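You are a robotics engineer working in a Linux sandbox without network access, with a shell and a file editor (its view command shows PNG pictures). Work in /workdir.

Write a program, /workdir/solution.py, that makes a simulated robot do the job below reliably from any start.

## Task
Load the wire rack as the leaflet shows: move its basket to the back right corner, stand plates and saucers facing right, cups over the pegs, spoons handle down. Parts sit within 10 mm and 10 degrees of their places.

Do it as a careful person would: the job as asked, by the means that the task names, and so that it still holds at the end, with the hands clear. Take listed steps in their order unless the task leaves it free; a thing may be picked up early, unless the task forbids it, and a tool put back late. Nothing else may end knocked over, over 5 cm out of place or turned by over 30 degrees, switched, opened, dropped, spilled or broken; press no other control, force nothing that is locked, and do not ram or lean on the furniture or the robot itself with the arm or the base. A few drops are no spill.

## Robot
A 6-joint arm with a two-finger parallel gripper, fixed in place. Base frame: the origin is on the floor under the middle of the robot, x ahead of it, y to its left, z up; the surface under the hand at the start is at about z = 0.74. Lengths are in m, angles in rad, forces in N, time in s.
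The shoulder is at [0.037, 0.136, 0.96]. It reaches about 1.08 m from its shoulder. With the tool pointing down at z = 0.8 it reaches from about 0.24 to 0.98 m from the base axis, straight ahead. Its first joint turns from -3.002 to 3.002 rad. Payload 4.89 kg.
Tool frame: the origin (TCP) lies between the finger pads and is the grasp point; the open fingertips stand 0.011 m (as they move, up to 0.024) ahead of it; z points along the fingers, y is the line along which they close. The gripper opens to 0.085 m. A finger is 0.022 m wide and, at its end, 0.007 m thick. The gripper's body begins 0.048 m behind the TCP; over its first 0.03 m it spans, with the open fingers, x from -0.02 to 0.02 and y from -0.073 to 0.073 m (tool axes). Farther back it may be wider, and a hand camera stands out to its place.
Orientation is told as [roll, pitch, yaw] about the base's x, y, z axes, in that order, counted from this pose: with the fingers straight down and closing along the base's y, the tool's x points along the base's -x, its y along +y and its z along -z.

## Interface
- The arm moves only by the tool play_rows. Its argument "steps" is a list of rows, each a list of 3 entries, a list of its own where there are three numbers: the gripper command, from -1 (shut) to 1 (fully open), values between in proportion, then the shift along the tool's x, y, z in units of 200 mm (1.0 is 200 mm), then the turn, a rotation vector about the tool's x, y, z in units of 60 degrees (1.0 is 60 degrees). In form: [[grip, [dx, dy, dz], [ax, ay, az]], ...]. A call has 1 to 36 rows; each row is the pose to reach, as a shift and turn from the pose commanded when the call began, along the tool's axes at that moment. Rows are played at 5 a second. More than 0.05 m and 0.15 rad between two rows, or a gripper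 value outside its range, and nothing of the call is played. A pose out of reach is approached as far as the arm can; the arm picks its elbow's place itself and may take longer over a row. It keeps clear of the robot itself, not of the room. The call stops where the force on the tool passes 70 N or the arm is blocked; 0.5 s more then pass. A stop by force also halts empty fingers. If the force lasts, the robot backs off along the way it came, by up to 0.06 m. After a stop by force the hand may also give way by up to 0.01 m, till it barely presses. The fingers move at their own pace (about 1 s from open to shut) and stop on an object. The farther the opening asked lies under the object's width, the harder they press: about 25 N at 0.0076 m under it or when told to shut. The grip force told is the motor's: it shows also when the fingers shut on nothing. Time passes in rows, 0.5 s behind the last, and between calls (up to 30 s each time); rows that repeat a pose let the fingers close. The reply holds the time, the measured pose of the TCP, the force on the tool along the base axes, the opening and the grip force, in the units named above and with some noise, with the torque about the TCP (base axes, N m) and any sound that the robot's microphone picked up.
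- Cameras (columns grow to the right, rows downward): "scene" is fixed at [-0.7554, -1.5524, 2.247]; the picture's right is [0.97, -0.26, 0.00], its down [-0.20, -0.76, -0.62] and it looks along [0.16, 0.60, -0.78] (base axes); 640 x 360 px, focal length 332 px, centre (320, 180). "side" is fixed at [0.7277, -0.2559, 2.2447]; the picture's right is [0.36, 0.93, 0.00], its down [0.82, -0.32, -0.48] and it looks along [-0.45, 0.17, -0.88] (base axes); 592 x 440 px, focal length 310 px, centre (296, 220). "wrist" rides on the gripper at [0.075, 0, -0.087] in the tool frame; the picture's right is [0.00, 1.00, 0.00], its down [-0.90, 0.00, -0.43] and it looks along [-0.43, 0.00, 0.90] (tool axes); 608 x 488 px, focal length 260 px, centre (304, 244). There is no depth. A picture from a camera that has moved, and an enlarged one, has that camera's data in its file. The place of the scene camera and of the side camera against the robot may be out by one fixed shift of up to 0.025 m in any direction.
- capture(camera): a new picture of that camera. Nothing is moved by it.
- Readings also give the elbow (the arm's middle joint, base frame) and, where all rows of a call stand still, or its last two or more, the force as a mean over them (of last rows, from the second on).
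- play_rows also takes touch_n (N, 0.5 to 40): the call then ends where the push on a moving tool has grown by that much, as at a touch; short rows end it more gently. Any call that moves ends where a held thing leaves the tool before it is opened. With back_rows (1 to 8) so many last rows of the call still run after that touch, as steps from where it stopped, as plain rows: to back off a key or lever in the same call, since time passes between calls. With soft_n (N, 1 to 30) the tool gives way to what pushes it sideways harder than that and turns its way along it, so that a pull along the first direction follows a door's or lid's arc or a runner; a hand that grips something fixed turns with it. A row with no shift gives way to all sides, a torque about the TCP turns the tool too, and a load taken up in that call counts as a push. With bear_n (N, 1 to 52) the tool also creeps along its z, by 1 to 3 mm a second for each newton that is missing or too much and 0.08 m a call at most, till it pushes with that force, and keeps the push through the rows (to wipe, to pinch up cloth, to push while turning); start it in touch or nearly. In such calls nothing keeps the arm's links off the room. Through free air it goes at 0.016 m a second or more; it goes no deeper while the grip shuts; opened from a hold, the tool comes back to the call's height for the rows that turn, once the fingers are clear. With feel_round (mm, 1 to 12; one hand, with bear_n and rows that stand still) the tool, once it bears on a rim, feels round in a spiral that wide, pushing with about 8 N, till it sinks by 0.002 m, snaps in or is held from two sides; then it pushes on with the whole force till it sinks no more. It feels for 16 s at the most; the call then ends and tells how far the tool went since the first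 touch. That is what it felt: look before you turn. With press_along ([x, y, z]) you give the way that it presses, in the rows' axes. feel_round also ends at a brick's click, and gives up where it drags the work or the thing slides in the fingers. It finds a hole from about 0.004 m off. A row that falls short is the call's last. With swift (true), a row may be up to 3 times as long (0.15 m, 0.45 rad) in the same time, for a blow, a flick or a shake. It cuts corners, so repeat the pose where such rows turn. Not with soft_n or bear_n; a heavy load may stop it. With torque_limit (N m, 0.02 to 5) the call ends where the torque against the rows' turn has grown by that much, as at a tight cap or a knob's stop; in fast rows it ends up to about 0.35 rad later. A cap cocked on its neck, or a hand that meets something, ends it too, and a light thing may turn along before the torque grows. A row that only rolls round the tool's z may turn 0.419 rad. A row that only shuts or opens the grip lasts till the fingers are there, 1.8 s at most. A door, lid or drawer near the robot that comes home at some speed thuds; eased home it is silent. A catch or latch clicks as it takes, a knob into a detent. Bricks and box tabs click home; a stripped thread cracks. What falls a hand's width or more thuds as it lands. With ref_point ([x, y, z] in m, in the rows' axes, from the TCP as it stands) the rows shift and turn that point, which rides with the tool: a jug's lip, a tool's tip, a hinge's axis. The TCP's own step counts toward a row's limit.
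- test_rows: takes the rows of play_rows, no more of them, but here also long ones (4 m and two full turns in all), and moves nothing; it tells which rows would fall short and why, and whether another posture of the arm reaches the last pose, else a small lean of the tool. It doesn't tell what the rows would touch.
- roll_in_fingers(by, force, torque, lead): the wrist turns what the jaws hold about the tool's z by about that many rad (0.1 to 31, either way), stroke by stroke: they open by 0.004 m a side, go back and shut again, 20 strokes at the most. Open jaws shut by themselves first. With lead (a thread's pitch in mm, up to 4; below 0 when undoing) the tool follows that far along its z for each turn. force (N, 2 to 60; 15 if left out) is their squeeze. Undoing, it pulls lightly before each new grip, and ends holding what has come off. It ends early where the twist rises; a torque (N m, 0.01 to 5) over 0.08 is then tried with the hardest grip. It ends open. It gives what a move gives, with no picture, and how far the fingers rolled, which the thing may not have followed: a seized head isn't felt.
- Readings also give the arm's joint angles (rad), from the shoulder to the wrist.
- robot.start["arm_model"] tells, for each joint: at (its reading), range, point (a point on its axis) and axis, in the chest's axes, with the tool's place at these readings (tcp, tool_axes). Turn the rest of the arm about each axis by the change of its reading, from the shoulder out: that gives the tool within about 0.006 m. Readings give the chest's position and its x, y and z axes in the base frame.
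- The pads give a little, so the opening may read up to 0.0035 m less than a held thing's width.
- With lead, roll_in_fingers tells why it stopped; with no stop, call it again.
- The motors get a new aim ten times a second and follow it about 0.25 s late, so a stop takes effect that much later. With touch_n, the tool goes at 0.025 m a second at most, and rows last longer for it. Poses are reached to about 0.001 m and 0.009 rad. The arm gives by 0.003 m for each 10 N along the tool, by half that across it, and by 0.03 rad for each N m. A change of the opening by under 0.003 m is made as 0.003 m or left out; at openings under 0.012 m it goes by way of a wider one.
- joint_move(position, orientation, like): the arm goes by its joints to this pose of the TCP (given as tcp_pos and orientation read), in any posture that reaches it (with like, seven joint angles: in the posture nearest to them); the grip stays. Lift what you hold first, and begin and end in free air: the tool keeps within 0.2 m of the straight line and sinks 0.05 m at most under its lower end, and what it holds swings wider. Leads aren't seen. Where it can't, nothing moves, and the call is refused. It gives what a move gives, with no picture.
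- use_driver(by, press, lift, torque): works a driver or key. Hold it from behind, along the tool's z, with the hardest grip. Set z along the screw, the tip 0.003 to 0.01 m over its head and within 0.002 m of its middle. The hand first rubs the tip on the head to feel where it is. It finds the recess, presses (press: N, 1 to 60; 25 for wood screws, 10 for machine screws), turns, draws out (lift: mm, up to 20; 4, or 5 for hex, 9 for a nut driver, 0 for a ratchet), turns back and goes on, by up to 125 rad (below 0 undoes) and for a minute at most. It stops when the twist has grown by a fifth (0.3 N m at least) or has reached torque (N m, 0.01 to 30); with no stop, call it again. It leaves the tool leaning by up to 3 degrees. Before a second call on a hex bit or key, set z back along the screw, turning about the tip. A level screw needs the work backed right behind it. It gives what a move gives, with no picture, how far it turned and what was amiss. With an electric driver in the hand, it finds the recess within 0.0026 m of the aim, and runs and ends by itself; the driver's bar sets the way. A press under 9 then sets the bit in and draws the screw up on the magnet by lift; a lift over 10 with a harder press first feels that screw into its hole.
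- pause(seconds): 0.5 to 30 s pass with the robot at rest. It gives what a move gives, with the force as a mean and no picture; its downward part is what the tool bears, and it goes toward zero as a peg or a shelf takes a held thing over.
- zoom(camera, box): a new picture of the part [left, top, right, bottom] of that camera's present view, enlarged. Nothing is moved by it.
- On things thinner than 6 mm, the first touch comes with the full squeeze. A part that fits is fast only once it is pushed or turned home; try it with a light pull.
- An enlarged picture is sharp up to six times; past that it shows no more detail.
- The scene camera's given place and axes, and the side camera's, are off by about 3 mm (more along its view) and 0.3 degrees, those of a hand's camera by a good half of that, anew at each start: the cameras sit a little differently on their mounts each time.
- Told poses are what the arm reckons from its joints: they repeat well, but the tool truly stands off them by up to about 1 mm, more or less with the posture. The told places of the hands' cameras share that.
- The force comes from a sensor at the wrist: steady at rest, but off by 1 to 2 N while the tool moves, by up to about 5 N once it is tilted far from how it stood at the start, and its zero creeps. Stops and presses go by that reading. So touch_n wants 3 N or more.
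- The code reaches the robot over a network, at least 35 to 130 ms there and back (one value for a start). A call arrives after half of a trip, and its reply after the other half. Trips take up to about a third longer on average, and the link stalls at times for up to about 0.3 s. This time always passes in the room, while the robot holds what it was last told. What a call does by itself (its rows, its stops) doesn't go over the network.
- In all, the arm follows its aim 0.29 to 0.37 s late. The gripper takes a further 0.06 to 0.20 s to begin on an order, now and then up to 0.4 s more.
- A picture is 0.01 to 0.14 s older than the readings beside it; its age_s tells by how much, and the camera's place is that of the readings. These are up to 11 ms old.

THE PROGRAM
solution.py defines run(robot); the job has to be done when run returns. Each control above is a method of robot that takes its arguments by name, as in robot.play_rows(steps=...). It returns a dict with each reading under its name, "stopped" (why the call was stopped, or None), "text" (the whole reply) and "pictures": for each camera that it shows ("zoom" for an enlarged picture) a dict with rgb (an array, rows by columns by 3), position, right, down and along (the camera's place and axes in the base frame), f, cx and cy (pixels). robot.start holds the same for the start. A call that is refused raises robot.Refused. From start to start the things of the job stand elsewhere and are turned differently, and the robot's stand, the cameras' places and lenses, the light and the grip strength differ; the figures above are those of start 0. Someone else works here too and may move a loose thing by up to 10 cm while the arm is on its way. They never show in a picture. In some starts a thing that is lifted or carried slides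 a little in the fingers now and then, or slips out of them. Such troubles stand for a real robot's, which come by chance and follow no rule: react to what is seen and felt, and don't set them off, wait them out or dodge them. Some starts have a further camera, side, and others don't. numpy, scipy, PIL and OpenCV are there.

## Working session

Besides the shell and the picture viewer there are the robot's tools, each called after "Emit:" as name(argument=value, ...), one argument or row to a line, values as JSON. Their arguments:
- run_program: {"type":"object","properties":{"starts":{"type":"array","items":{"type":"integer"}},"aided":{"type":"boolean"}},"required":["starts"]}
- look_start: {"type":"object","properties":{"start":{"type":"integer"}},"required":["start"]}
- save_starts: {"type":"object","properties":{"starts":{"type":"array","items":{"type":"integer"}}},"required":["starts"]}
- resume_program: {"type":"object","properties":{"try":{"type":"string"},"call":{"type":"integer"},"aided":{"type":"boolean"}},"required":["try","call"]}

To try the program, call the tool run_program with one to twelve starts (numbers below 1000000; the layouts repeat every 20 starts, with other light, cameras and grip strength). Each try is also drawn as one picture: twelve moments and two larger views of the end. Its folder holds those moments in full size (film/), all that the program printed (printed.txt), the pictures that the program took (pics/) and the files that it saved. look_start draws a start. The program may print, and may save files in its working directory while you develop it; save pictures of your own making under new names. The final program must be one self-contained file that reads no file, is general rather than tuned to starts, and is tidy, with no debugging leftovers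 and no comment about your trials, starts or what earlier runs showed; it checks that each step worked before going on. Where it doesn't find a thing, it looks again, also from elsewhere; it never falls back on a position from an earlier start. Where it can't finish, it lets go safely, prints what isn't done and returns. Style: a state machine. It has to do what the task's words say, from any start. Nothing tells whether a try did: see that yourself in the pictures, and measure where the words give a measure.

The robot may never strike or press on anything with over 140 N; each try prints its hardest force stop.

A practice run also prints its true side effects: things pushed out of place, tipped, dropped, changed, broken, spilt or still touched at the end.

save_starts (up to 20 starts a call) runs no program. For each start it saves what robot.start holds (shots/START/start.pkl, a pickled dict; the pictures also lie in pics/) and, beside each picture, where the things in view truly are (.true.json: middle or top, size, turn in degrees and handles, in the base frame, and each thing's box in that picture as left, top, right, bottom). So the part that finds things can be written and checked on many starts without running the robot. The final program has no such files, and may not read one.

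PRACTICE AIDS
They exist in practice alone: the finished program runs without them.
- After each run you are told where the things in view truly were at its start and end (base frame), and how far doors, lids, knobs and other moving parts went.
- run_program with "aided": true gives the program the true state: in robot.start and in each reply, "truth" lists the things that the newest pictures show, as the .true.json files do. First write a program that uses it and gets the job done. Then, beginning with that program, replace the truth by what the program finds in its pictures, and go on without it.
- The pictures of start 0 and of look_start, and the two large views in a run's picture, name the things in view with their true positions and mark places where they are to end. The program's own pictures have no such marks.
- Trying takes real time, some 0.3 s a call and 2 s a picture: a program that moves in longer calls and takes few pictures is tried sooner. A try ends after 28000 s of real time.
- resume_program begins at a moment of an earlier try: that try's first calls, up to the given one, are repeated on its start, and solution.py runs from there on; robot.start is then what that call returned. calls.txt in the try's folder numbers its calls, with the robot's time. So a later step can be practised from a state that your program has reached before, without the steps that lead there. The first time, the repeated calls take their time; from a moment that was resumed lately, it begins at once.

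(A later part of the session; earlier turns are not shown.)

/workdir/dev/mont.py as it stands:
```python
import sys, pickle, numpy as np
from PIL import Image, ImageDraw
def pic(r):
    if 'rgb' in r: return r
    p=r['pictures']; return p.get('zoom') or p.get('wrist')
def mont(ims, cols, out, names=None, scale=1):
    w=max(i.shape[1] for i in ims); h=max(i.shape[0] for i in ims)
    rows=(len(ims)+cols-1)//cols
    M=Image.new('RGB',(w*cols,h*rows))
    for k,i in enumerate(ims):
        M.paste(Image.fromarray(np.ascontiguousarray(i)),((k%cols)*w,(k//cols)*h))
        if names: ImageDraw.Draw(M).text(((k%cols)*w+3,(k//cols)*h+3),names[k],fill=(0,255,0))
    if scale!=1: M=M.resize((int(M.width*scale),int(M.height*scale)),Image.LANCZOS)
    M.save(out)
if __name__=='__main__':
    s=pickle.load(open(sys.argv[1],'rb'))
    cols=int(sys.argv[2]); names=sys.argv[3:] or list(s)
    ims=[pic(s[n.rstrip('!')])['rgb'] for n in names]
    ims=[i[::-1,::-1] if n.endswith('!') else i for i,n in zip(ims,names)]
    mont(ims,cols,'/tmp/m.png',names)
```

View /tmp/m.png

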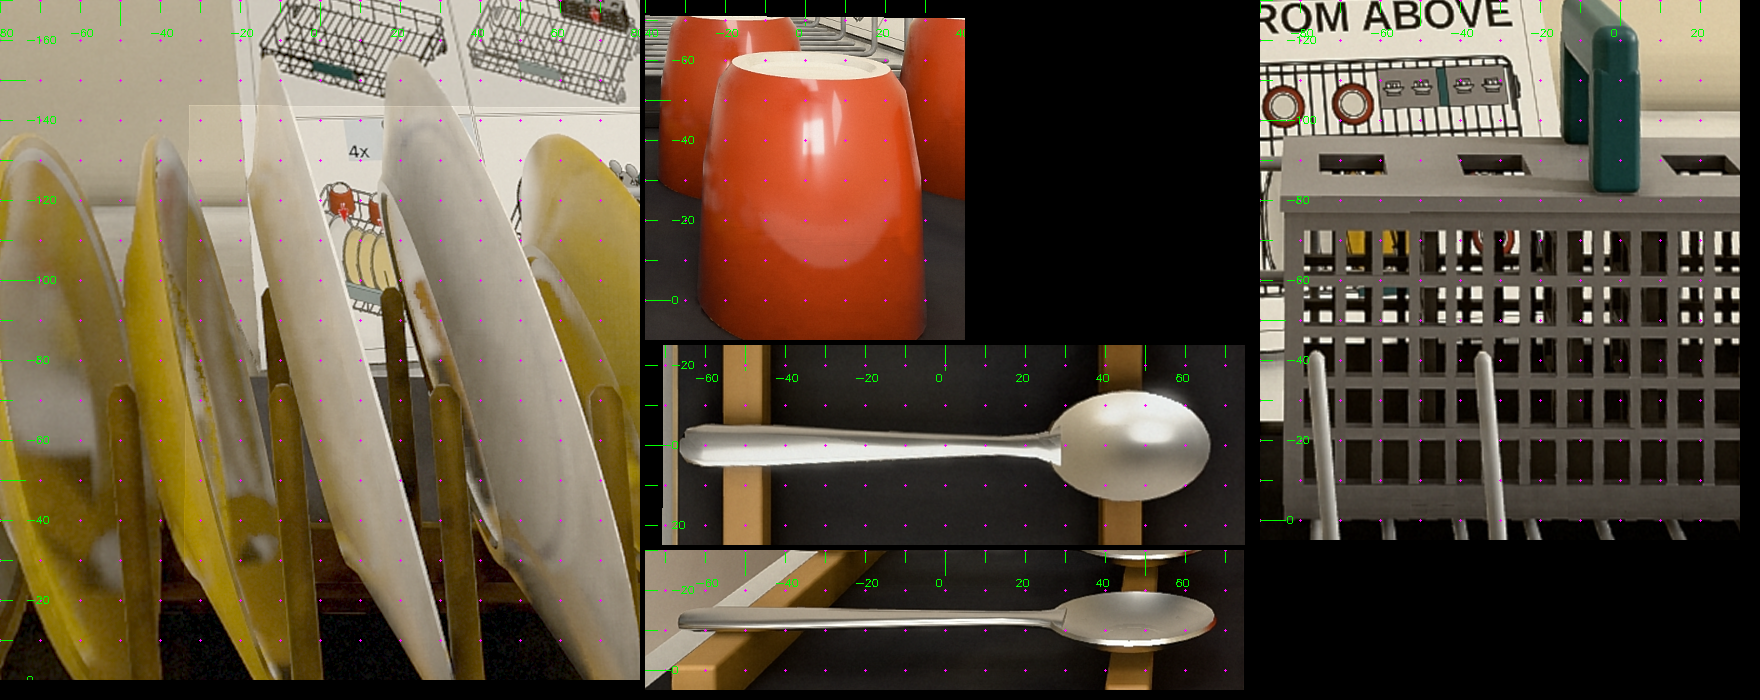

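```bash
cd /workdir
cat > dev/lib1.py <<'EOF'
import numpy as np, pickle
from scipy.spatial.transform import Rotation as Rot
R0 = np.diag([-1.0, 1.0, -1.0])
def rx(a): return Rot.from_euler('x', a, degrees=True).as_matrix()
def ry(a): return Rot.from_euler('y', a, degrees=True).as_matrix()
def rz(a): return Rot.from_euler('z', a, degrees=True).as_matrix()
def R_of(o): return Rot.from_euler('xyz', o).as_matrix() @ R0
def o_of(R): return Rot.from_matrix(R @ R0.T).as_euler('xyz')
def proj(p, X):
    d = np.asarray(X, float) - p['position']
    z = d @ p['along']
    return np.stack([p['cx'] + p['f'] * (d @ p['right']) / z, p['cy'] + p['f'] * (d @ p['down']) / z], -1)
class Arm:
    def __init__(s, robot):
        s.r = robot; s.g = 1.0; s.take(robot.start); s.shots = {}
    def take(s, r):
        s.last = r; s.p = np.array(r['tcp_pos'], float); s.R = R_of(r['orientation'])
    def move(s, *way, gap=None, step=0.04, rstep=0.13, hold=0, **kw):
        if gap is not None: s.g = float(np.clip(gap / 0.085 * 2 - 1, -1, 1))
        poses = []; p, R = s.p, s.R
        for w in way:
            q, Q = (w if isinstance(w, tuple) else (w, R)); q = np.array(q, float)
            rv = Rot.from_matrix(R.T @ Q).as_rotvec()
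            n = max(1, int(np.ceil(max(np.linalg.norm(q - p) / step, np.linalg.norm(rv) / rstep))))
            poses += [(p + (q - p) * (i + 1) / n, R @ Rot.from_rotvec(rv * (i + 1) / n).as_matrix()) for i in range(n)]
            p, R = q, Q
        poses = poses or [(p, R)]
        poses += [poses[-1]] * hold
        p, R = s.p, s.R
        while poses:
            part, poses = poses[:36], poses[36:]
            rows = [[s.g, list(R.T @ (q - p) / 0.2), list(Rot.from_matrix(R.T @ Q).as_rotvec() / (np.pi / 3))] for q, Q in part]
            s.take(s.r.play_rows(steps=rows, **kw)); p, R = part[-1]
            if s.last['stopped']:
                if 'as was asked' not in s.last['stopped']: print('STOP', s.last['stopped'])
                break
        return s.last
    def log(s, name):
        r = s.last
        print(name, 't', r['t'], 'p', r['tcp_pos'], 'F', r.get('mean force', r['ft_force']), 'gap', r['finger_gap'], r['gripper_force'], 'touch' if r['stopped'] else '')
    def snap(s, name, zooms=(), cam='wrist'):
        c = s.r.capture(camera=cam); s.shots[name] = c
        P = c['pictures'][cam]; H, W = P['rgb'].shape[:2]
        for i, (X, k) in enumerate(zooms):
            u, v = proj(P, X) if len(X) == 3 else X
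            w, h = W / 2 / k, H / 2 / k
            u = np.clip(u, w, W - w); v = np.clip(v, h, H - h)
            s.shots[f'{name}_{i}'] = s.r.zoom(camera=cam, box=[int(u - w), int(v - h), int(u + w), int(v + h)])
        return c
    def save(s): pickle.dump(s.shots, open('shots.pkl', 'wb'))
EOF
cat > dev/aided.py <<'EOF'
class Job:
    def __init__(s, robot, rack, yaw=0):
        s.a = Arm(robot); s.o = np.array([rack[0], rack[1], 0]); s.K = rz(yaw); s.D = s.K @ R0
    def W(s, X, Y, z): return s.o + s.K @ [X / 1e3, Y / 1e3, z / 1e3]
    def up(s, z=1.0): return np.array([s.a.p[0], s.a.p[1], z])
    def near(s, truth, name, p):
        c = [t for t in truth if name in t['name']]
        return min(c, key=lambda t: np.linalg.norm(np.array(t['centre']) - p)) if c else None
    def show(s, tag, name, p):
        t = s.near(s.a.snap(tag)['truth'], name, p)
        if t: print('   ', tag, name, ((s.K.T @ (np.array(t['centre']) - s.o)) * 1e3).round(), 'yaw', t['yaw'], 'tilt', t['tilt'])
        return t
    def basket(s):
        a = s.a
        a.move(s.up(1.05), (s.W(-58, 57, 1050), s.D), s.W(-58, 57, 960), gap=0.035)
        t = s.show('b0', 'basket', s.W(-58, 57, 844)); c = np.array(t['centre'])
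        a.move(c + [0, 0, .1], (c + [0, 0, .052], s.D), step=0.02)
        a.move(gap=0, hold=2); a.log('basket grip')
        a.move(s.up(1.0), s.W(104, -85, 1000), s.W(104, -85, 975), step=0.03)
        s.show('b1', 'basket', a.p)
        a.move((s.W(104, -85, 912), s.D), step=0.015)
        a.move((s.W(104, -85, 885), s.D), step=0.005, touch_n=4); a.log('basket down')
        a.move(gap=0.035); a.move(s.up(0.98))
        s.show('b2', 'basket', a.p)
    def dish(s, Y0, k):
        a = s.a; big = k < 3; Rr = 0.075 if big else 0.065; wall = 21 if big else 25; name = 'plate' if big else 'saucer'
        def frame(lean): return s.K @ rx(-lean)
        def tool(c, lean):
            F = frame(lean); top = c + F @ [0, -0.0065, Rr]; R = F @ rx(wall) @ R0
            return top + R[:, 2] * (-0.001), R
        c = s.W(-30, Y0, 845 if big else 835)
        p, R = tool(c, 16)
        a.move(s.up(1.02), (np.array([p[0], p[1], 1.02]), R), p - R[:, 2] * 0.05, gap=0.024)
        t = s.show(f'd{k}a', name, c); c = np.array(t['centre']); lean = 90 - t['tilt']
        p, R = tool(c, lean)
        a.move((p - R[:, 2] * 0.04, R), p, step=0.015); a.log('at dish')
        a.move(gap=0, hold=2); a.log('dish grip')
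        s.show(f'd{k}b', name, c)
        up = frame(10)[:, 2]
        a.move(p + up * 0.05, step=0.01); a.log('dish lift')
        Y = 148.4 - 31 * k - 15.5
        zc = 861 if big else 850
        goal = s.W(-58, Y + 0.09 * (zc - 794.5) + 0.5, zc)
        q, Q = tool(goal, 7); along = frame(5)[:, 2]
        hi = 1.11 if big else 1.09
        a.move(p + up * 0.1, np.array([*(p + up * 0.1)[:2], hi]), (q + along * (hi - q[2]), Q), q + along * 0.1, step=0.03)
        s.show(f'd{k}c', name, goal + along * .1)
        print('    want', ((s.K.T @ (goal + along * .1 - s.o)) * 1e3).round())
        a.move((q + along * 0.1, Q), q + along * 0.012, step=0.012); a.log('dish in')
        a.move(q - along * 0.012, step=0.004, touch_n=3); a.log('dish down')
        s.show(f'd{k}d', name, goal)
        foot = s.W(-58, Y - 6, 795); T = s.K @ rx(-5) @ s.K.T
        a.move((foot + T @ (a.p - foot) + [0, 0, .001], T @ a.R), rstep=0.03); a.log('dish lean')
        a.move(gap=0.022, hold=1); a.log('open')
        a.move(a.p - a.R[:, 2] * 0.06, step=0.02)
        s.show(f'd{k}e', name, goal)
EOF
cat dev/lib1.py dev/aided.py > solution.py; cat >> solution.py <<'EOF'
def run(robot):
    j = Job(robot, (0.588, 0.185))
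    j.basket()
    for k, Y in enumerate([261, 296, 399, 224, 327, 362]): j.dish(Y, k)
    j.a.save()
EOF
```

```text
(no output)
```

Emit:
run_program(
  starts=[0],
  aided=true,
)

```text
start 0: the program ran to its end; ended at 146 s after 101 calls; force stops 0; side effects: none; picture: runs/008_start0/film.png
truly, at the start (base frame, m): slotted basket middle [0.53, 0.242, 0.844], turned -90.0 degrees; tea plate middle [0.558, 0.446, 0.845], turned -90.0 degrees; tea plate middle [0.558, 0.584, 0.845], turned -90.0 degrees; tea plate middle [0.558, 0.481, 0.845], turned -90.0 degrees; small saucer middle [0.558, 0.409, 0.835], turned -90.0 degrees; small saucer middle [0.558, 0.547, 0.835], turned -90.0 degrees; small saucer middle [0.558, 0.512, 0.835], turned -90.0 degrees; demitasse cup middle [0.618, -0.08, 0.792], turned -90.0 degrees; coffee spoon middle [0.502, -0.052, 0.773], turned 0.0 degrees; demitasse cup middle [0.618, -0.18, 0.792], turned -90.0 degrees; coffee spoon middle [0.501, -0.105, 0.773], turned 0.0 degrees; demitasse cup middle [0.706, -0.08, 0.792], turned -90.0 degrees; coffee spoon middle [0.501, -0.158, 0.773], turned 0.0 degrees; demitasse cup middle [0.706, -0.18, 0.792], turned -90.0 degrees; coffee spoon middle [0.501, -0.211, 0.773], turned 0.0 degrees; small wire rack middle [0.585, 0.185, 0.814], turned -90.0 degrees
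truly, at the end (base frame, m): slotted basket middle [0.692, 0.1, 0.844], turned -90.0 degrees; tea plate middle [0.53, 0.331, 0.86], turned -96.0 degrees; tea plate middle [0.53, 0.269, 0.86], turned -86.0 degrees; tea plate middle [0.53, 0.3, 0.86], turned -88.0 degrees; small saucer middle [0.53, 0.236, 0.849], turned -87.0 degrees; small saucer middle [0.53, 0.174, 0.849], turned -89.0 degrees; small saucer middle [0.53, 0.205, 0.849], turned -86.0 degrees; demitasse cup middle [0.618, -0.08, 0.792], turned -90.0 degrees; coffee spoon middle [0.502, -0.052, 0.773], turned 0.0 degrees; demitasse cup middle [0.618, -0.18, 0.792], turned -90.0 degrees; coffee spoon middle [0.502, -0.105, 0.773], turned 0.0 degrees; demitasse cup middle [0.706, -0.08, 0.792], turned -90.0 degrees; coffee spoon middle [0.502, -0.158, 0.773], turned 0.0 degrees; demitasse cup middle [0.706, -0.18, 0.792], turned -90.0 degrees; coffee spoon middle [0.502, -0.211, 0.773], turned 0.0 degrees; small wire rack middle [0.585, 0.185, 0.814], turned -90.0 degrees
cer [-30. 224. 835.] yaw -90.0 tilt 74
at dish t 83.6 p [0.5576, 0.4203, 0.9003] F [-0.3, 0.0, 1.5] gap 0.0248 0.0 
dish grip t 85.4 p [0.5579, 0.419, 0.9] F [-0.37, -2.65, 1.4] gap 0.0043 22.4 
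    d3b saucer [-30. 224. 835.] yaw -90.0 tilt 75
dish lift t 87.4 p [0.5579, 0.4302, 0.9493] F [-0.1, -0.2, -0.3] gap 0.004 22.2 
    d3c saucer [-58.  56. 950.] yaw -92.0 tilt 85
    want [-58.  54. 950.]
dish in t 94.0 p [0.5302, 0.2324, 0.9288] F [-0.6, 0.2, 0.1] gap 0.004 22.5 
dish down t 95.8 p [0.5301, 0.232, 0.9166] F [0.0, 1.0, 2.8] gap 0.004 22.0 touch
    d3d saucer [-58.  48. 850.] yaw -92.0 tilt 85
dish lean t 97.2 p [0.5301, 0.2415, 0.9163] F [0.3, -3.4, 0.1] gap 0.004 22.0 
open t 98.8 p [0.5305, 0.2423, 0.9163] F [-0.18, -0.68, 0.75] gap 0.022 0.0 
    d3e saucer [-58.  51. 849.] yaw -87.0 tilt 78
    d4a saucer [-30. 327. 835.] yaw -90.0 tilt 74
at dish t 105.0 p [0.5582, 0.5225, 0.8997] F [-1.0, 0.2, 1.1] gap 0.0248 0.0 
dish grip t 106.8 p [0.5583, 0.5226, 0.8997] F [-1.35, -1.04, 1.43] gap 0.0043 21.8 
    d4b saucer [-30. 327. 835.] yaw -91.0 tilt 75
dish lift t 108.8 p [0.5582, 0.5323, 0.9499] F [-0.1, -0.2, -0.6] gap 0.004 22.1 
    d4c saucer [-60.  25. 949.] yaw -84.0 tilt 85
    want [-58.  23. 950.]
dish in t 116.2 p [0.5298, 0.2018, 0.9287] F [-0.6, -0.3, 0.2] gap 0.004 21.6 
dish down t 117.9 p [0.5302, 0.2012, 0.9168] F [-1.4, 0.6, 1.9] gap 0.004 21.9 touch
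    d4d saucer [-57.  17. 851.] yaw -85.0 tilt 85
dish lean t 119.3 p [0.5302, 0.2106, 0.9165] F [-0.4, -3.9, 0.1] gap 0.0043 21.4 
open t 121.3 p [0.5302, 0.2107, 0.9165] F [-0.45, 0.16, 0.69] gap 0.022 0.1 
    d4e saucer [-58.  20. 849.] yaw -86.0 tilt 79
    d5a saucer [-30. 362. 835.] yaw -90.0 tilt 74
at dish t 128.2 p [0.5579, 0.5584, 0.9006] F [-0.7, 0.0, 1.2] gap 0.0248 0.0 
dish grip t 130.2 p [0.5582, 0.5572, 0.9004] F [-0.27, -2.25, 1.52] gap 0.0043 22.5 
    d5b saucer [-30. 362. 835.] yaw -90.0 tilt 75
dish lift t 132.2 p [0.558, 0.5682, 0.9497] F [-1.0, 0.4, -0.5] gap 0.004 22.4 
    d5c saucer [-59.  -6. 950.] yaw -92.0 tilt 85
    want [-58.  -8. 950.]
dish in t 140.2 p [0.5299, 0.171, 0.928] F [-0.4, 0.2, -0.2] gap 0.004 22.0 
dish down t 141.8 p [0.5305, 0.1698, 0.9176] F [-0.5, 0.6, 2.1] gap 0.004 21.7 touch
    d5d saucer [-58. -14. 851.] yaw -89.0 tilt 85
dish lean t 143.2 p [0.5305, 0.1798, 0.9171] F [0.0, -3.2, 0.2] gap 0.004 21.8 
open t 144.8 p [0.5305, 0.1804, 0.9169] F [-0.27, -0.64, 1.22] gap 0.022 0.1 
    d5e saucer [-58. -11. 849.] yaw -89.0 tilt 78
```

```bash
cd /workdir; head -42 runs/008_start0/printed.txt; python3 dev/mont.py runs/008_start0/shots.pkl 3 d1a d1b d1c d2d d3d d5e
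```

```text
    b0 basket [-58.  57. 844.] yaw -90.0 tilt 0
basket grip t 5.8 p [0.5305, 0.2415, 0.896] F [0.02, 0.62, 1.48] gap 0.0115 24.7 
    b1 basket [103. -85. 923.] yaw -90.0 tilt 0
basket down t 12.8 p [0.6921, 0.1004, 0.8956] F [-0.2, 0.2, 1.3] gap 0.0115 25.1 touch
    b2 basket [104. -85. 844.] yaw -90.0 tilt 0
    d0a plate [-30. 261. 845.] yaw -90.0 tilt 74
at dish t 20.8 p [0.558, 0.4603, 0.9203] F [-0.5, 0.4, 1.1] gap 0.0236 0.1 
dish grip t 22.8 p [0.5579, 0.4598, 0.9202] F [-1.52, -1.64, 1.09] gap 0.004 22.2 
    d0b plate [-30. 261. 845.] yaw -90.0 tilt 74
dish lift t 24.6 p [0.5587, 0.4695, 0.969] F [-0.4, 0.7, -1.6] gap 0.004 22.5 
    d0c plate [-58. 149. 961.] yaw -92.0 tilt 84
    want [-58. 148. 961.]
dish in t 30.8 p [0.5298, 0.3283, 0.9488] F [0.1, 0.6, -0.7] gap 0.004 21.7 
dish down t 32.4 p [0.5297, 0.3273, 0.938] F [-0.6, 0.8, -0.6] gap 0.004 22.1 touch
    d0d plate [-59. 141. 862.] yaw -92.0 tilt 84
dish lean t 33.8 p [0.5296, 0.3396, 0.9373] F [-0.8, -1.1, -0.4] gap 0.004 22.3 
open t 35.2 p [0.5294, 0.34, 0.9375] F [-0.49, -0.39, 0.53] gap 0.022 0.1 
    d0e plate [-58. 146. 860.] yaw -96.0 tilt 78
    d1a plate [-30. 296. 845.] yaw -90.0 tilt 74
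at dish t 40.8 p [0.5581, 0.4955, 0.9201] F [-0.4, 0.3, 1.5] gap 0.0248 0.0 
dish grip t 42.6 p [0.5581, 0.4944, 0.9198] F [-0.67, -1.33, 1.46] gap 0.004 22.1 
    d1b plate [-30. 296. 845.] yaw -90.0 tilt 74
dish lift t 44.6 p [0.5582, 0.5047, 0.9693] F [-0.3, 0.6, -2.0] gap 0.004 22.3 
    d1c plate [-58. 118. 960.] yaw -91.0 tilt 84
    want [-58. 117. 961.]
dish in t 51.2 p [0.5303, 0.2976, 0.9496] F [-0.4, 1.0, -0.7] gap 0.004 21.8 
dish down t 53.0 p [0.5299, 0.2959, 0.9376] F [-0.8, 0.4, -1.0] gap 0.004 22.4 touch
    d1d plate [-58. 110. 862.] yaw -86.0 tilt 84
dish lean t 54.4 p [0.5301, 0.3081, 0.9367] F [-0.2, -0.6, -0.9] gap 0.004 22.1 
open t 56.0 p [0.5301, 0.3081, 0.9367] F [-0.41, -0.38, 0.61] gap 0.022 0.0 
    d1e plate [-58. 115. 860.] yaw -88.0 tilt 79
    d2a plate [-30. 399. 845.] yaw -90.0 tilt 74
at dish t 62.2 p [0.5581, 0.5983, 0.92] F [-0.7, 0.4, 1.1] gap 0.0248 0.1 
dish grip t 64.0 p [0.5581, 0.5979, 0.92] F [-0.55, -0.94, 1.11] gap 0.004 22.1 
    d2b plate [-30. 399. 845.] yaw -90.0 tilt 74
dish lift t 65.8 p [0.5573, 0.608, 0.9692] F [0.0, -0.1, -1.6] gap 0.004 21.9 
    d2c plate [-58.  86. 961.] yaw -90.0 tilt 84
    want [-58.  86. 961.]
dish in t 73.4 p [0.5306, 0.2658, 0.9495] F [-0.5, 0.8, 0.4] gap 0.004 22.2 
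dish down t 75.2 p [0.5306, 0.265, 0.938] F [-0.3, 1.2, 1.3] gap 0.004 22.2 touch
    d2d plate [-57.  79. 862.] yaw -88.0 tilt 84
dish lean t 76.6 p [0.5301, 0.2776, 0.9369] F [0.2, -0.8, -0.8] gap 0.004 21.9 
```

View /tmp/m.png

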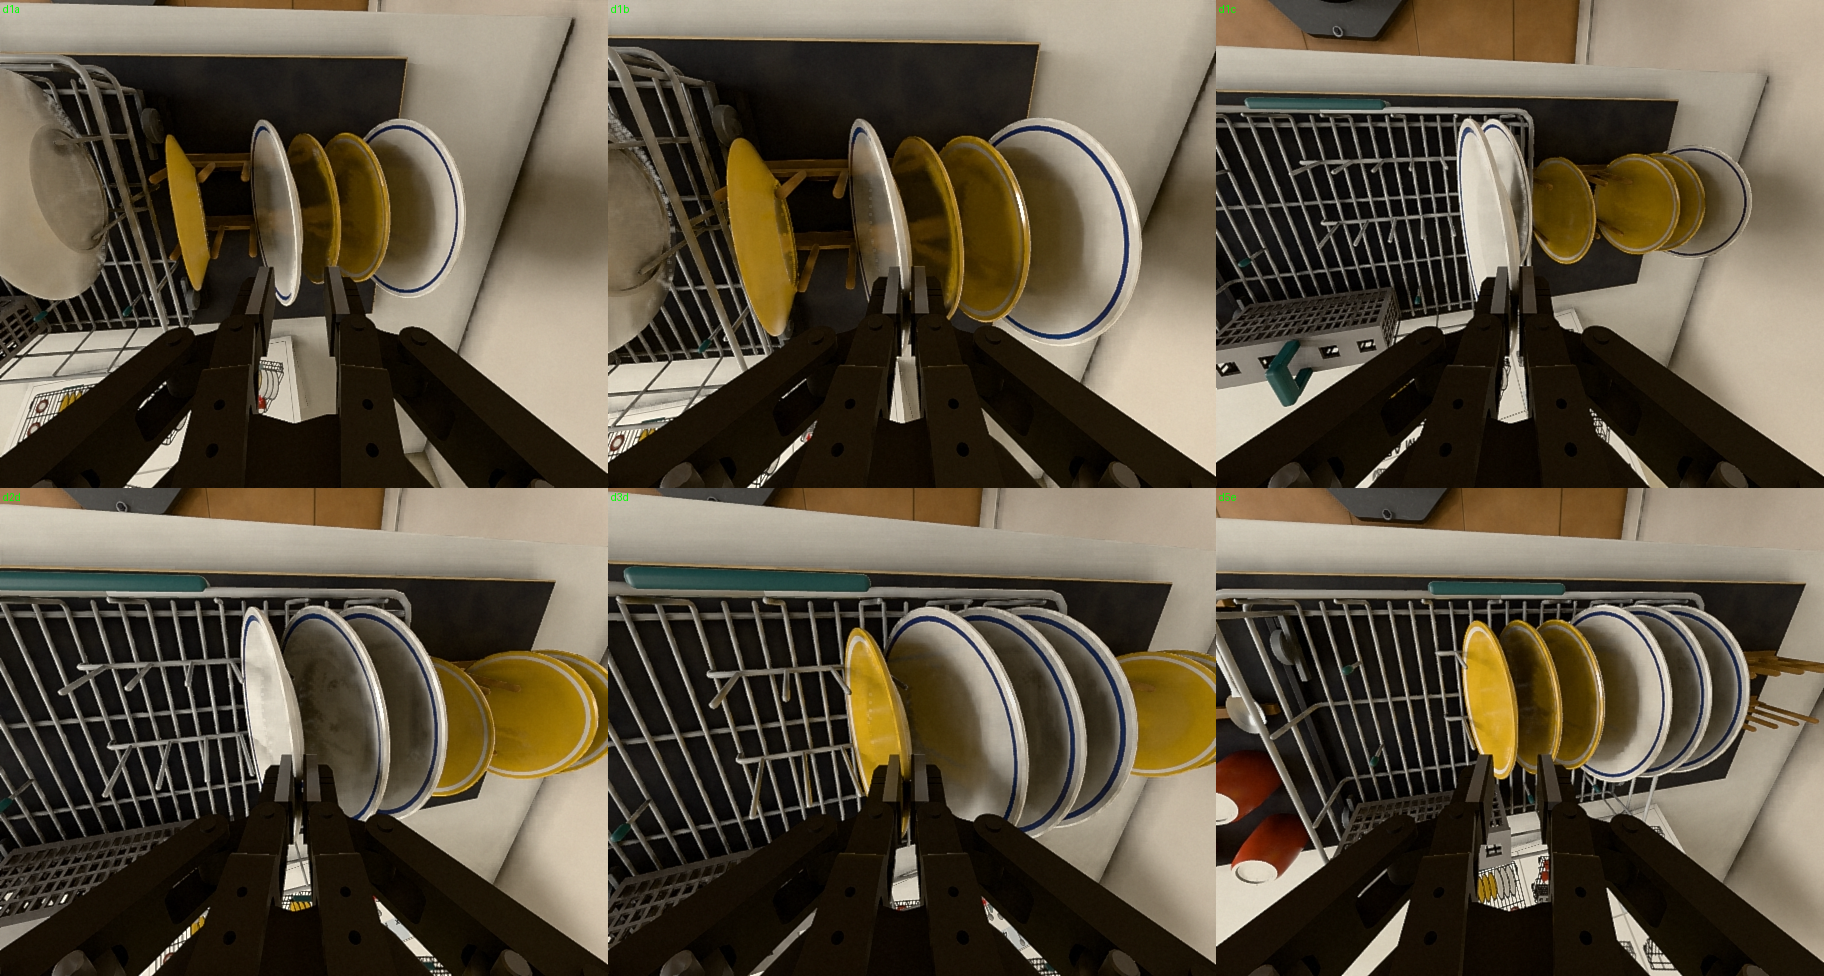

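```bash
cd /workdir; cat >> dev/aided.py <<'EOF'
    def cup(s, X0, Y0, X1, Y1, yaw0, yaw1, k):
        a = s.a
        c = s.W(X0, Y0, 792); R = s.K @ rz(yaw0) @ R0
        a.move(s.up(1.0), (s.W(X0, Y0, 1000), R), s.W(X0, Y0, 900), gap=0.07)
        t = s.show(f'c{k}a', 'cup', c); c = np.array(t['centre'])
        a.move((c + [0, 0, 0.07], R), c + [0, 0, 0.016], step=0.015); a.log('at cup')
        a.move(gap=0.0, hold=2); a.log('cup grip')
        s.show(f'c{k}b', 'cup', c)
        Q = s.K @ rz(yaw1) @ R0
        a.move(s.up(0.86), step=0.012)
        a.move(s.up(0.99), (s.W(X1, Y1, 990), Q), s.W(X1, Y1, 900), step=0.03)
        s.show(f'c{k}c', 'cup', a.p)
        a.move((s.W(X1, Y1, 840), Q), step=0.012)
        a.move((s.W(X1, Y1, 815), Q), step=0.004, touch_n=3); a.log('cup down')
        s.show(f'c{k}d', 'cup', a.p)
        a.move(gap=0.062, hold=1); a.log('open')
        a.move(s.up(0.93), step=0.02)
        s.show(f'c{k}e', 'cup', s.W(X1, Y1, 812))
    def spoon(s, Y0, Y1, yaw, k):
        a = s.a; al = 45
        c = s.W(-87, Y0, 773); R = s.K @ ry(90 - al) @ R0
        a.move(s.up(1.0), (s.W(-30, Y0, 1000), R), c - R[:, 2] * 0.08, gap=0.036)
        t = s.show(f's{k}a', 'spoon', c); c = np.array(t['centre']); c[2] = 0.775
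        cross = c + s.K @ [0.008, 0, 0]
        p = cross - R[:, 2] * (0.024 - 0.004)
        a.move((p - R[:, 2] * 0.04, R), p, step=0.012); a.log('at spoon')
        a.move(gap=0.0, hold=2); a.log('spoon grip')
        s.show(f's{k}b', 'spoon', c)
        tip = R.T @ (c + s.K @ [-0.0665, 0, 0] - p)
        a.move(s.up(0.83), step=0.012)
        Q = s.K @ rz(yaw) @ ry(-al) @ R0
        def at(z): return (s.W(104, Y1, z) - Q @ tip, Q)
        a.move(s.up(1.02), (np.array([*at(0)[0][:2], 1.03]), Q), at(930), step=0.03)
        s.show(f's{k}c', 'spoon', s.W(104, Y1, 996))
        a.move(at(875), step=0.015)
        s.show(f's{k}d', 'spoon', s.W(104, Y1, 940))
        a.move(at(803), step=0.005, touch_n=3); a.log('spoon in')
        s.show(f's{k}e', 'spoon', s.W(104, Y1, 870))
        a.move(gap=0.014, hold=1); a.log('open')
        s.show(f's{k}f', 'spoon', s.W(104, Y1, 860))
        back = s.K @ rz(yaw) @ [-1, 0, 0]
        a.move(a.p + back * 0.035, step=0.005)
        s.show(f's{k}g', 'spoon', s.W(104, Y1, 850))
        V = s.K @ rz(90) @ R0
        a.move(s.up(0.97), (s.W(104, Y1, 970), V), gap=0.04)
        s.show(f's{k}h', 'spoon', s.W(104, Y1, 850))
        a.move((s.W(104, Y1, 915), V), step=0.012)
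        a.move(gap=0, hold=2); a.log('regrip')
        s.show(f's{k}i', 'spoon', s.W(104, Y1, 850))
        a.move((s.W(104, Y1, 945), V), step=0.012)
        V2 = s.K @ rz(-90) @ R0
        a.move((s.W(104, Y1, 945), s.D), (s.W(104, Y1, 945), V2))
        a.move((s.W(104, Y1, 905), V2), step=0.005, touch_n=3); a.log('set')
        s.show(f's{k}j', 'spoon', s.W(104, Y1, 850))
        a.move(gap=0.03, hold=1)
        a.move(s.up(0.98), step=0.02)
        s.show(f's{k}k', 'spoon', s.W(104, Y1, 850))
EOF
cat dev/lib1.py dev/aided.py > solution.py; cat >> solution.py <<'EOF'
def run(robot):
    j = Job(robot, (0.588, 0.185))
    j.cup(30, -265, 85, 126, 0, 135, 0)
    j.cup(118, -265, 85, 36, 0, 90, 1)
    j.cup(30, -365, 5, -126, 0, 45, 2)
    j.cup(118, -365, -85, -126, 0, -45, 3)
    j.a.save()
EOF
```

```text
(no output)
```

Emit:
resume_program(
  try="runs/008_start0",
  call=101,
  aided=true,
)

```text
start 0: the program ran to its end; ended at 236 s after 56 calls; force stops 0; side effects: none; picture: runs/009_start0/film.png
truly, at the start (base frame, m): slotted basket middle [0.53, 0.242, 0.844], turned -90.0 degrees; tea plate middle [0.558, 0.446, 0.845], turned -90.0 degrees; tea plate middle [0.558, 0.584, 0.845], turned -90.0 degrees; tea plate middle [0.558, 0.481, 0.845], turned -90.0 degrees; small saucer middle [0.558, 0.409, 0.835], turned -90.0 degrees; small saucer middle [0.558, 0.547, 0.835], turned -90.0 degrees; small saucer middle [0.558, 0.512, 0.835], turned -90.0 degrees; demitasse cup middle [0.618, -0.08, 0.792], turned -90.0 degrees; coffee spoon middle [0.502, -0.052, 0.773], turned 0.0 degrees; demitasse cup middle [0.618, -0.18, 0.792], turned -90.0 degrees; coffee spoon middle [0.501, -0.105, 0.773], turned 0.0 degrees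; demitasse cup middle [0.706, -0.08, 0.792], turned -90.0 degrees; coffee spoon middle [0.501, -0.158, 0.773], turned 0.0 degrees; demitasse cup middle [0.706, -0.18, 0.792], turned -90.0 degrees; coffee spoon middle [0.501, -0.211, 0.773], turned 0.0 degrees; small wire rack middle [0.585, 0.185, 0.814], turned -90.0 degrees
truly, at the end (base frame, m): slotted basket middle [0.692, 0.1, 0.844], turned -90.0 degrees; tea plate middle [0.53, 0.331, 0.86], turned -96.0 degrees; tea plate middle [0.53, 0.269, 0.86], turned -86.0 degrees; tea plate middle [0.53, 0.3, 0.86], turned -88.0 degrees; small saucer middle [0.53, 0.236, 0.849], turned -87.0 degrees; small saucer middle [0.53, 0.174, 0.849], turned -89.0 degrees; small saucer middle [0.53, 0.205, 0.849], turned -86.0 degrees; demitasse cup middle [0.674, 0.31, 0.812], turned 45.0 degrees; coffee spoon middle [0.502, -0.052, 0.773], turned 0.0 degrees; demitasse cup middle [0.593, 0.058, 0.812], turned -45.0 degrees; coffee spoon middle [0.502, -0.105, 0.773], turned 0.0 degrees; demitasse cup middle [0.674, 0.221, 0.812], turned 0.0 degrees; coffee spoon middle [0.502, -0.158, 0.773], turned 0.0 degrees; demitasse cup middle [0.504, 0.059, 0.812], turned -135.0 degrees; coffee spoon middle [0.502, -0.211, 0.773], turned 0.0 degrees; small wire rack middle [0.585, 0.185, 0.814], turned -90.0 degrees
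    c0a cup [  30. -265.  792.] yaw -90.0 tilt 0
at cup t 151.5 p [0.618, -0.0804, 0.8074] F [-0.7, 0.3, 0.5] gap 0.07 0.1 
cup grip t 153.4 p [0.618, -0.0804, 0.8074] F [-0.45, 0.27, 0.68] gap 0.0527 24.5 
    c0b cup [  30. -265.  792.] yaw -90.0 tilt 0
    c0c cup [ 85. 126. 883.] yaw 45.0 tilt 0
cup down t 165.1 p [0.6737, 0.3107, 0.8268] F [-0.1, 0.8, 0.6] gap 0.0527 24.1 touch
    c0d cup [ 86. 125. 812.] yaw 45.0 tilt 0
open t 166.7 p [0.6737, 0.3106, 0.8268] F [-0.14, 0.43, 0.03] gap 0.0619 0.0 
    c0e cup [ 86. 125. 812.] yaw 45.0 tilt 0
    c1a cup [ 118. -265.  792.] yaw -90.0 tilt 0
at cup t 176.6 p [0.7061, -0.0804, 0.8076] F [-0.3, 0.6, 1.4] gap 0.07 0.0 
cup grip t 178.3 p [0.7061, -0.0803, 0.8076] F [-0.35, 0.55, 1.63] gap 0.0527 24.7 
    c1b cup [ 118. -265.  792.] yaw -90.0 tilt 0
    c1c cup [ 86.  36. 885.] yaw 0.0 tilt 0
cup down t 189.0 p [0.6733, 0.2211, 0.8271] F [-0.1, 0.4, 1.2] gap 0.0527 24.2 touch
    c1d cup [ 86.  36. 812.] yaw 0.0 tilt 0
open t 190.7 p [0.6733, 0.2211, 0.8272] F [-0.51, 0.64, 1.17] gap 0.0619 0.1 
    c1e cup [ 86.  36. 812.] yaw 0.0 tilt 0
    c2a cup [  30. -365.  792.] yaw -90.0 tilt 0
at cup t 199.3 p [0.6184, -0.1807, 0.8084] F [-0.3, -0.2, 1.0] gap 0.07 0.0 
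cup grip t 201.5 p [0.6184, -0.1806, 0.8084] F [-0.29, -0.03, 1.28] gap 0.0527 24.8 
    c2b cup [  30. -366.  792.] yaw -90.0 tilt 0
    c2c cup [   4. -127.  884.] yaw -45.0 tilt 0
cup down t 211.2 p [0.5929, 0.0587, 0.828] F [-0.5, 0.4, 1.2] gap 0.0527 24.9 touch
    c2d cup [   5. -127.  812.] yaw -45.0 tilt 0
open t 212.6 p [0.5929, 0.0587, 0.8281] F [-0.56, 0.15, 0.88] gap 0.0619 0.0 
    c2e cup [   5. -127.  812.] yaw -45.0 tilt 0
    c3a cup [ 118. -365.  792.] yaw -90.0 tilt 0
at cup t 220.1 p [0.7059, -0.1797, 0.8078] F [-0.5, 1.3, 1.2] gap 0.07 0.0 
cup grip t 222.1 p [0.7059, -0.1797, 0.8077] F [-0.43, 1.41, 1.23] gap 0.0527 24.8 
    c3b cup [ 118. -365.  792.] yaw -90.0 tilt 0
    c3c cup [ -85. -125.  885.] yaw -135.0 tilt 0
cup down t 232.2 p [0.5036, 0.0591, 0.8277] F [-0.5, 0.8, 2.2] gap 0.0527 24.8 touch
    c3d cup [ -84. -126.  812.] yaw -135.0 tilt 0
open t 233.7 p [0.5036, 0.0591, 0.8277] F [-0.7, 0.58, 1.78] gap 0.0619 0.0 
    c3e cup [ -84. -126.  812.] yaw -135.0 tilt 0
```

```bash
cd /workdir; tail -2 runs/009_start0/calls.txt; cat dev/lib1.py dev/aided.py > solution.py; cat >> solution.py <<'EOF'
def run(robot):
    j = Job(robot, (0.588, 0.185))
    j.spoon(-237, -19, 25, 0)
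    j.spoon(-290, -57, 0, 1)
    j.a.save()
EOF
```

```text
156 235.7 s play_rows
157 235.7 s capture
```

Emit:
resume_program(
  try="runs/009_start0",
  call=157,
  aided=true,
)

```text
start 0: the program ran to its end; ended at 325 s after 56 calls; force stops 0; side effects: none; picture: runs/010_start0/film.png
truly, at the start (base frame, m): slotted basket middle [0.53, 0.242, 0.844], turned -90.0 degrees; tea plate middle [0.558, 0.446, 0.845], turned -90.0 degrees; tea plate middle [0.558, 0.584, 0.845], turned -90.0 degrees; tea plate middle [0.558, 0.481, 0.845], turned -90.0 degrees; small saucer middle [0.558, 0.409, 0.835], turned -90.0 degrees; small saucer middle [0.558, 0.547, 0.835], turned -90.0 degrees; small saucer middle [0.558, 0.512, 0.835], turned -90.0 degrees; demitasse cup middle [0.618, -0.08, 0.792], turned -90.0 degrees; coffee spoon middle [0.502, -0.052, 0.773], turned 0.0 degrees; demitasse cup middle [0.618, -0.18, 0.792], turned -90.0 degrees; coffee spoon middle [0.501, -0.105, 0.773], turned 0.0 degrees; demitasse cup middle [0.706, -0.08, 0.792], turned -90.0 degrees; coffee spoon middle [0.501, -0.158, 0.773], turned 0.0 degrees; demitasse cup middle [0.706, -0.18, 0.792], turned -90.0 degrees; coffee spoon middle [0.501, -0.211, 0.773], turned 0.0 degrees; small wire rack middle [0.585, 0.185, 0.814], turned -90.0 degrees
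truly, at the end (base frame, m): slotted basket middle [0.692, 0.099, 0.844], turned -90.0 degrees; tea plate middle [0.529, 0.334, 0.859], turned -94.0 degrees; tea plate middle [0.529, 0.273, 0.86], turned -86.0 degrees; tea plate middle [0.529, 0.304, 0.86], turned -88.0 degrees; small saucer middle [0.529, 0.239, 0.849], turned -87.0 degrees; small saucer middle [0.529, 0.177, 0.849], turned -89.0 degrees; small saucer middle [0.529, 0.208, 0.849], turned -87.0 degrees; demitasse cup middle [0.673, 0.314, 0.812], turned 45.0 degrees; coffee spoon middle [0.695, 0.161, 0.851], turned -64.0 degrees; demitasse cup middle [0.591, 0.062, 0.812], turned -45.0 degrees; coffee spoon middle [0.693, 0.131, 0.852], turned 93.0 degrees; demitasse cup middle [0.672, 0.225, 0.812], turned 0.0 degrees; coffee spoon middle [0.501, -0.155, 0.773], turned 0.0 degrees; demitasse cup middle [0.502, 0.064, 0.812], turned -135.0 degrees; coffee spoon middle [0.5, -0.208, 0.773], turned 0.0 degrees; small wire rack middle [0.584, 0.189, 0.814], turned -90.0 degrees
    s0a spoon [ -86. -237.  773.] yaw 0.0 tilt 0
at spoon t 241.8 p [0.5268, -0.0567, 0.7917] F [5.1, -16.8, 10.8] gap 0.0367 1.8 
spoon grip t 243.9 p [0.5245, -0.053, 0.79] F [2.91, -8.45, 6.63] gap 0.0065 23.7 
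    s0b spoon [ -87. -238.  773.] yaw 0.0 tilt 1
    s0c spoon [107. -19. 996.] yaw 90.0 tilt 90
    s0d spoon [107. -18. 940.] yaw 90.0 tilt 90
spoon in t 256.0 p [0.6795, 0.1595, 0.8919] F [-1.0, 1.6, 1.3] gap 0.0065 24.0 
    s0e spoon [108. -18. 869.] yaw 130.0 tilt 90
open t 257.5 p [0.6795, 0.1595, 0.8919] F [-1.1, 1.56, 1.61] gap 0.014 0.0 
    s0f spoon [110. -14. 849.] yaw 52.0 tilt 79
    s0g spoon [107. -16. 849.] yaw 53.0 tilt 79
    s0h spoon [107. -16. 849.] yaw 53.0 tilt 79
regrip t 267.3 p [0.6924, 0.1663, 0.9152] F [-0.07, 0.97, 1.27] gap 0.0072 24.7 
    s0i spoon [101. -15. 851.] yaw 74.0 tilt 85
set t 276.6 p [0.692, 0.1659, 0.9239] F [-0.1, 0.9, 0.3] gap 0.0072 24.4 touch
    s0j spoon [105. -24. 859.] yaw -93.0 tilt 89
    s0k spoon [102. -23. 851.] yaw -99.0 tilt 88
    s1a spoon [ -87. -288.  773.] yaw 0.0 tilt 0
at spoon t 286.5 p [0.5238, -0.1033, 0.7892] F [-0.2, -0.9, 1.2] gap 0.036 0.0 
spoon grip t 288.4 p [0.5238, -0.1032, 0.7891] F [-0.36, -0.85, 1.37] gap 0.0065 23.9 
    s1b spoon [ -87. -288.  774.] yaw 0.0 tilt 0
    s1c spoon [105. -57. 997.] yaw -6.0 tilt 89
    s1d spoon [106. -57. 941.] yaw 25.0 tilt 90
spoon in t 300.8 p [0.6775, 0.1285, 0.8923] F [-1.5, 1.3, 0.5] gap 0.0065 23.8 touch
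    s1e spoon [106. -57. 870.] yaw 20.0 tilt 90
open t 302.2 p [0.6774, 0.1285, 0.8931] F [-2.21, 2.79, 2.25] gap 0.0137 0.0 
    s1f spoon [111. -56. 851.] yaw -23.0 tilt 79
    s1g spoon [111. -56. 851.] yaw -24.0 tilt 79
    s1h spoon [111. -56. 851.] yaw -24.0 tilt 79
regrip t 312.5 p [0.6918, 0.1279, 0.9153] F [-0.85, 0.67, 0.89] gap 0.0072 24.8 
    s1i spoon [103. -60. 852.] yaw -84.0 tilt 89
set t 322.2 p [0.6925, 0.1282, 0.9152] F [-0.4, 0.4, 1.8] gap 0.0072 24.7 touch
    s1j spoon [105. -54. 852.] yaw 93.0 tilt 89
    s1k spoon [105. -54. 852.] yaw 93.0 tilt 89
```

```bash
cd /workdir; python3 dev/mont.py runs/010_start0/shots.pkl 3 s0a s0b s0d s1e s1g s1h s1i s1j s1k
```

```text
(no output)
```

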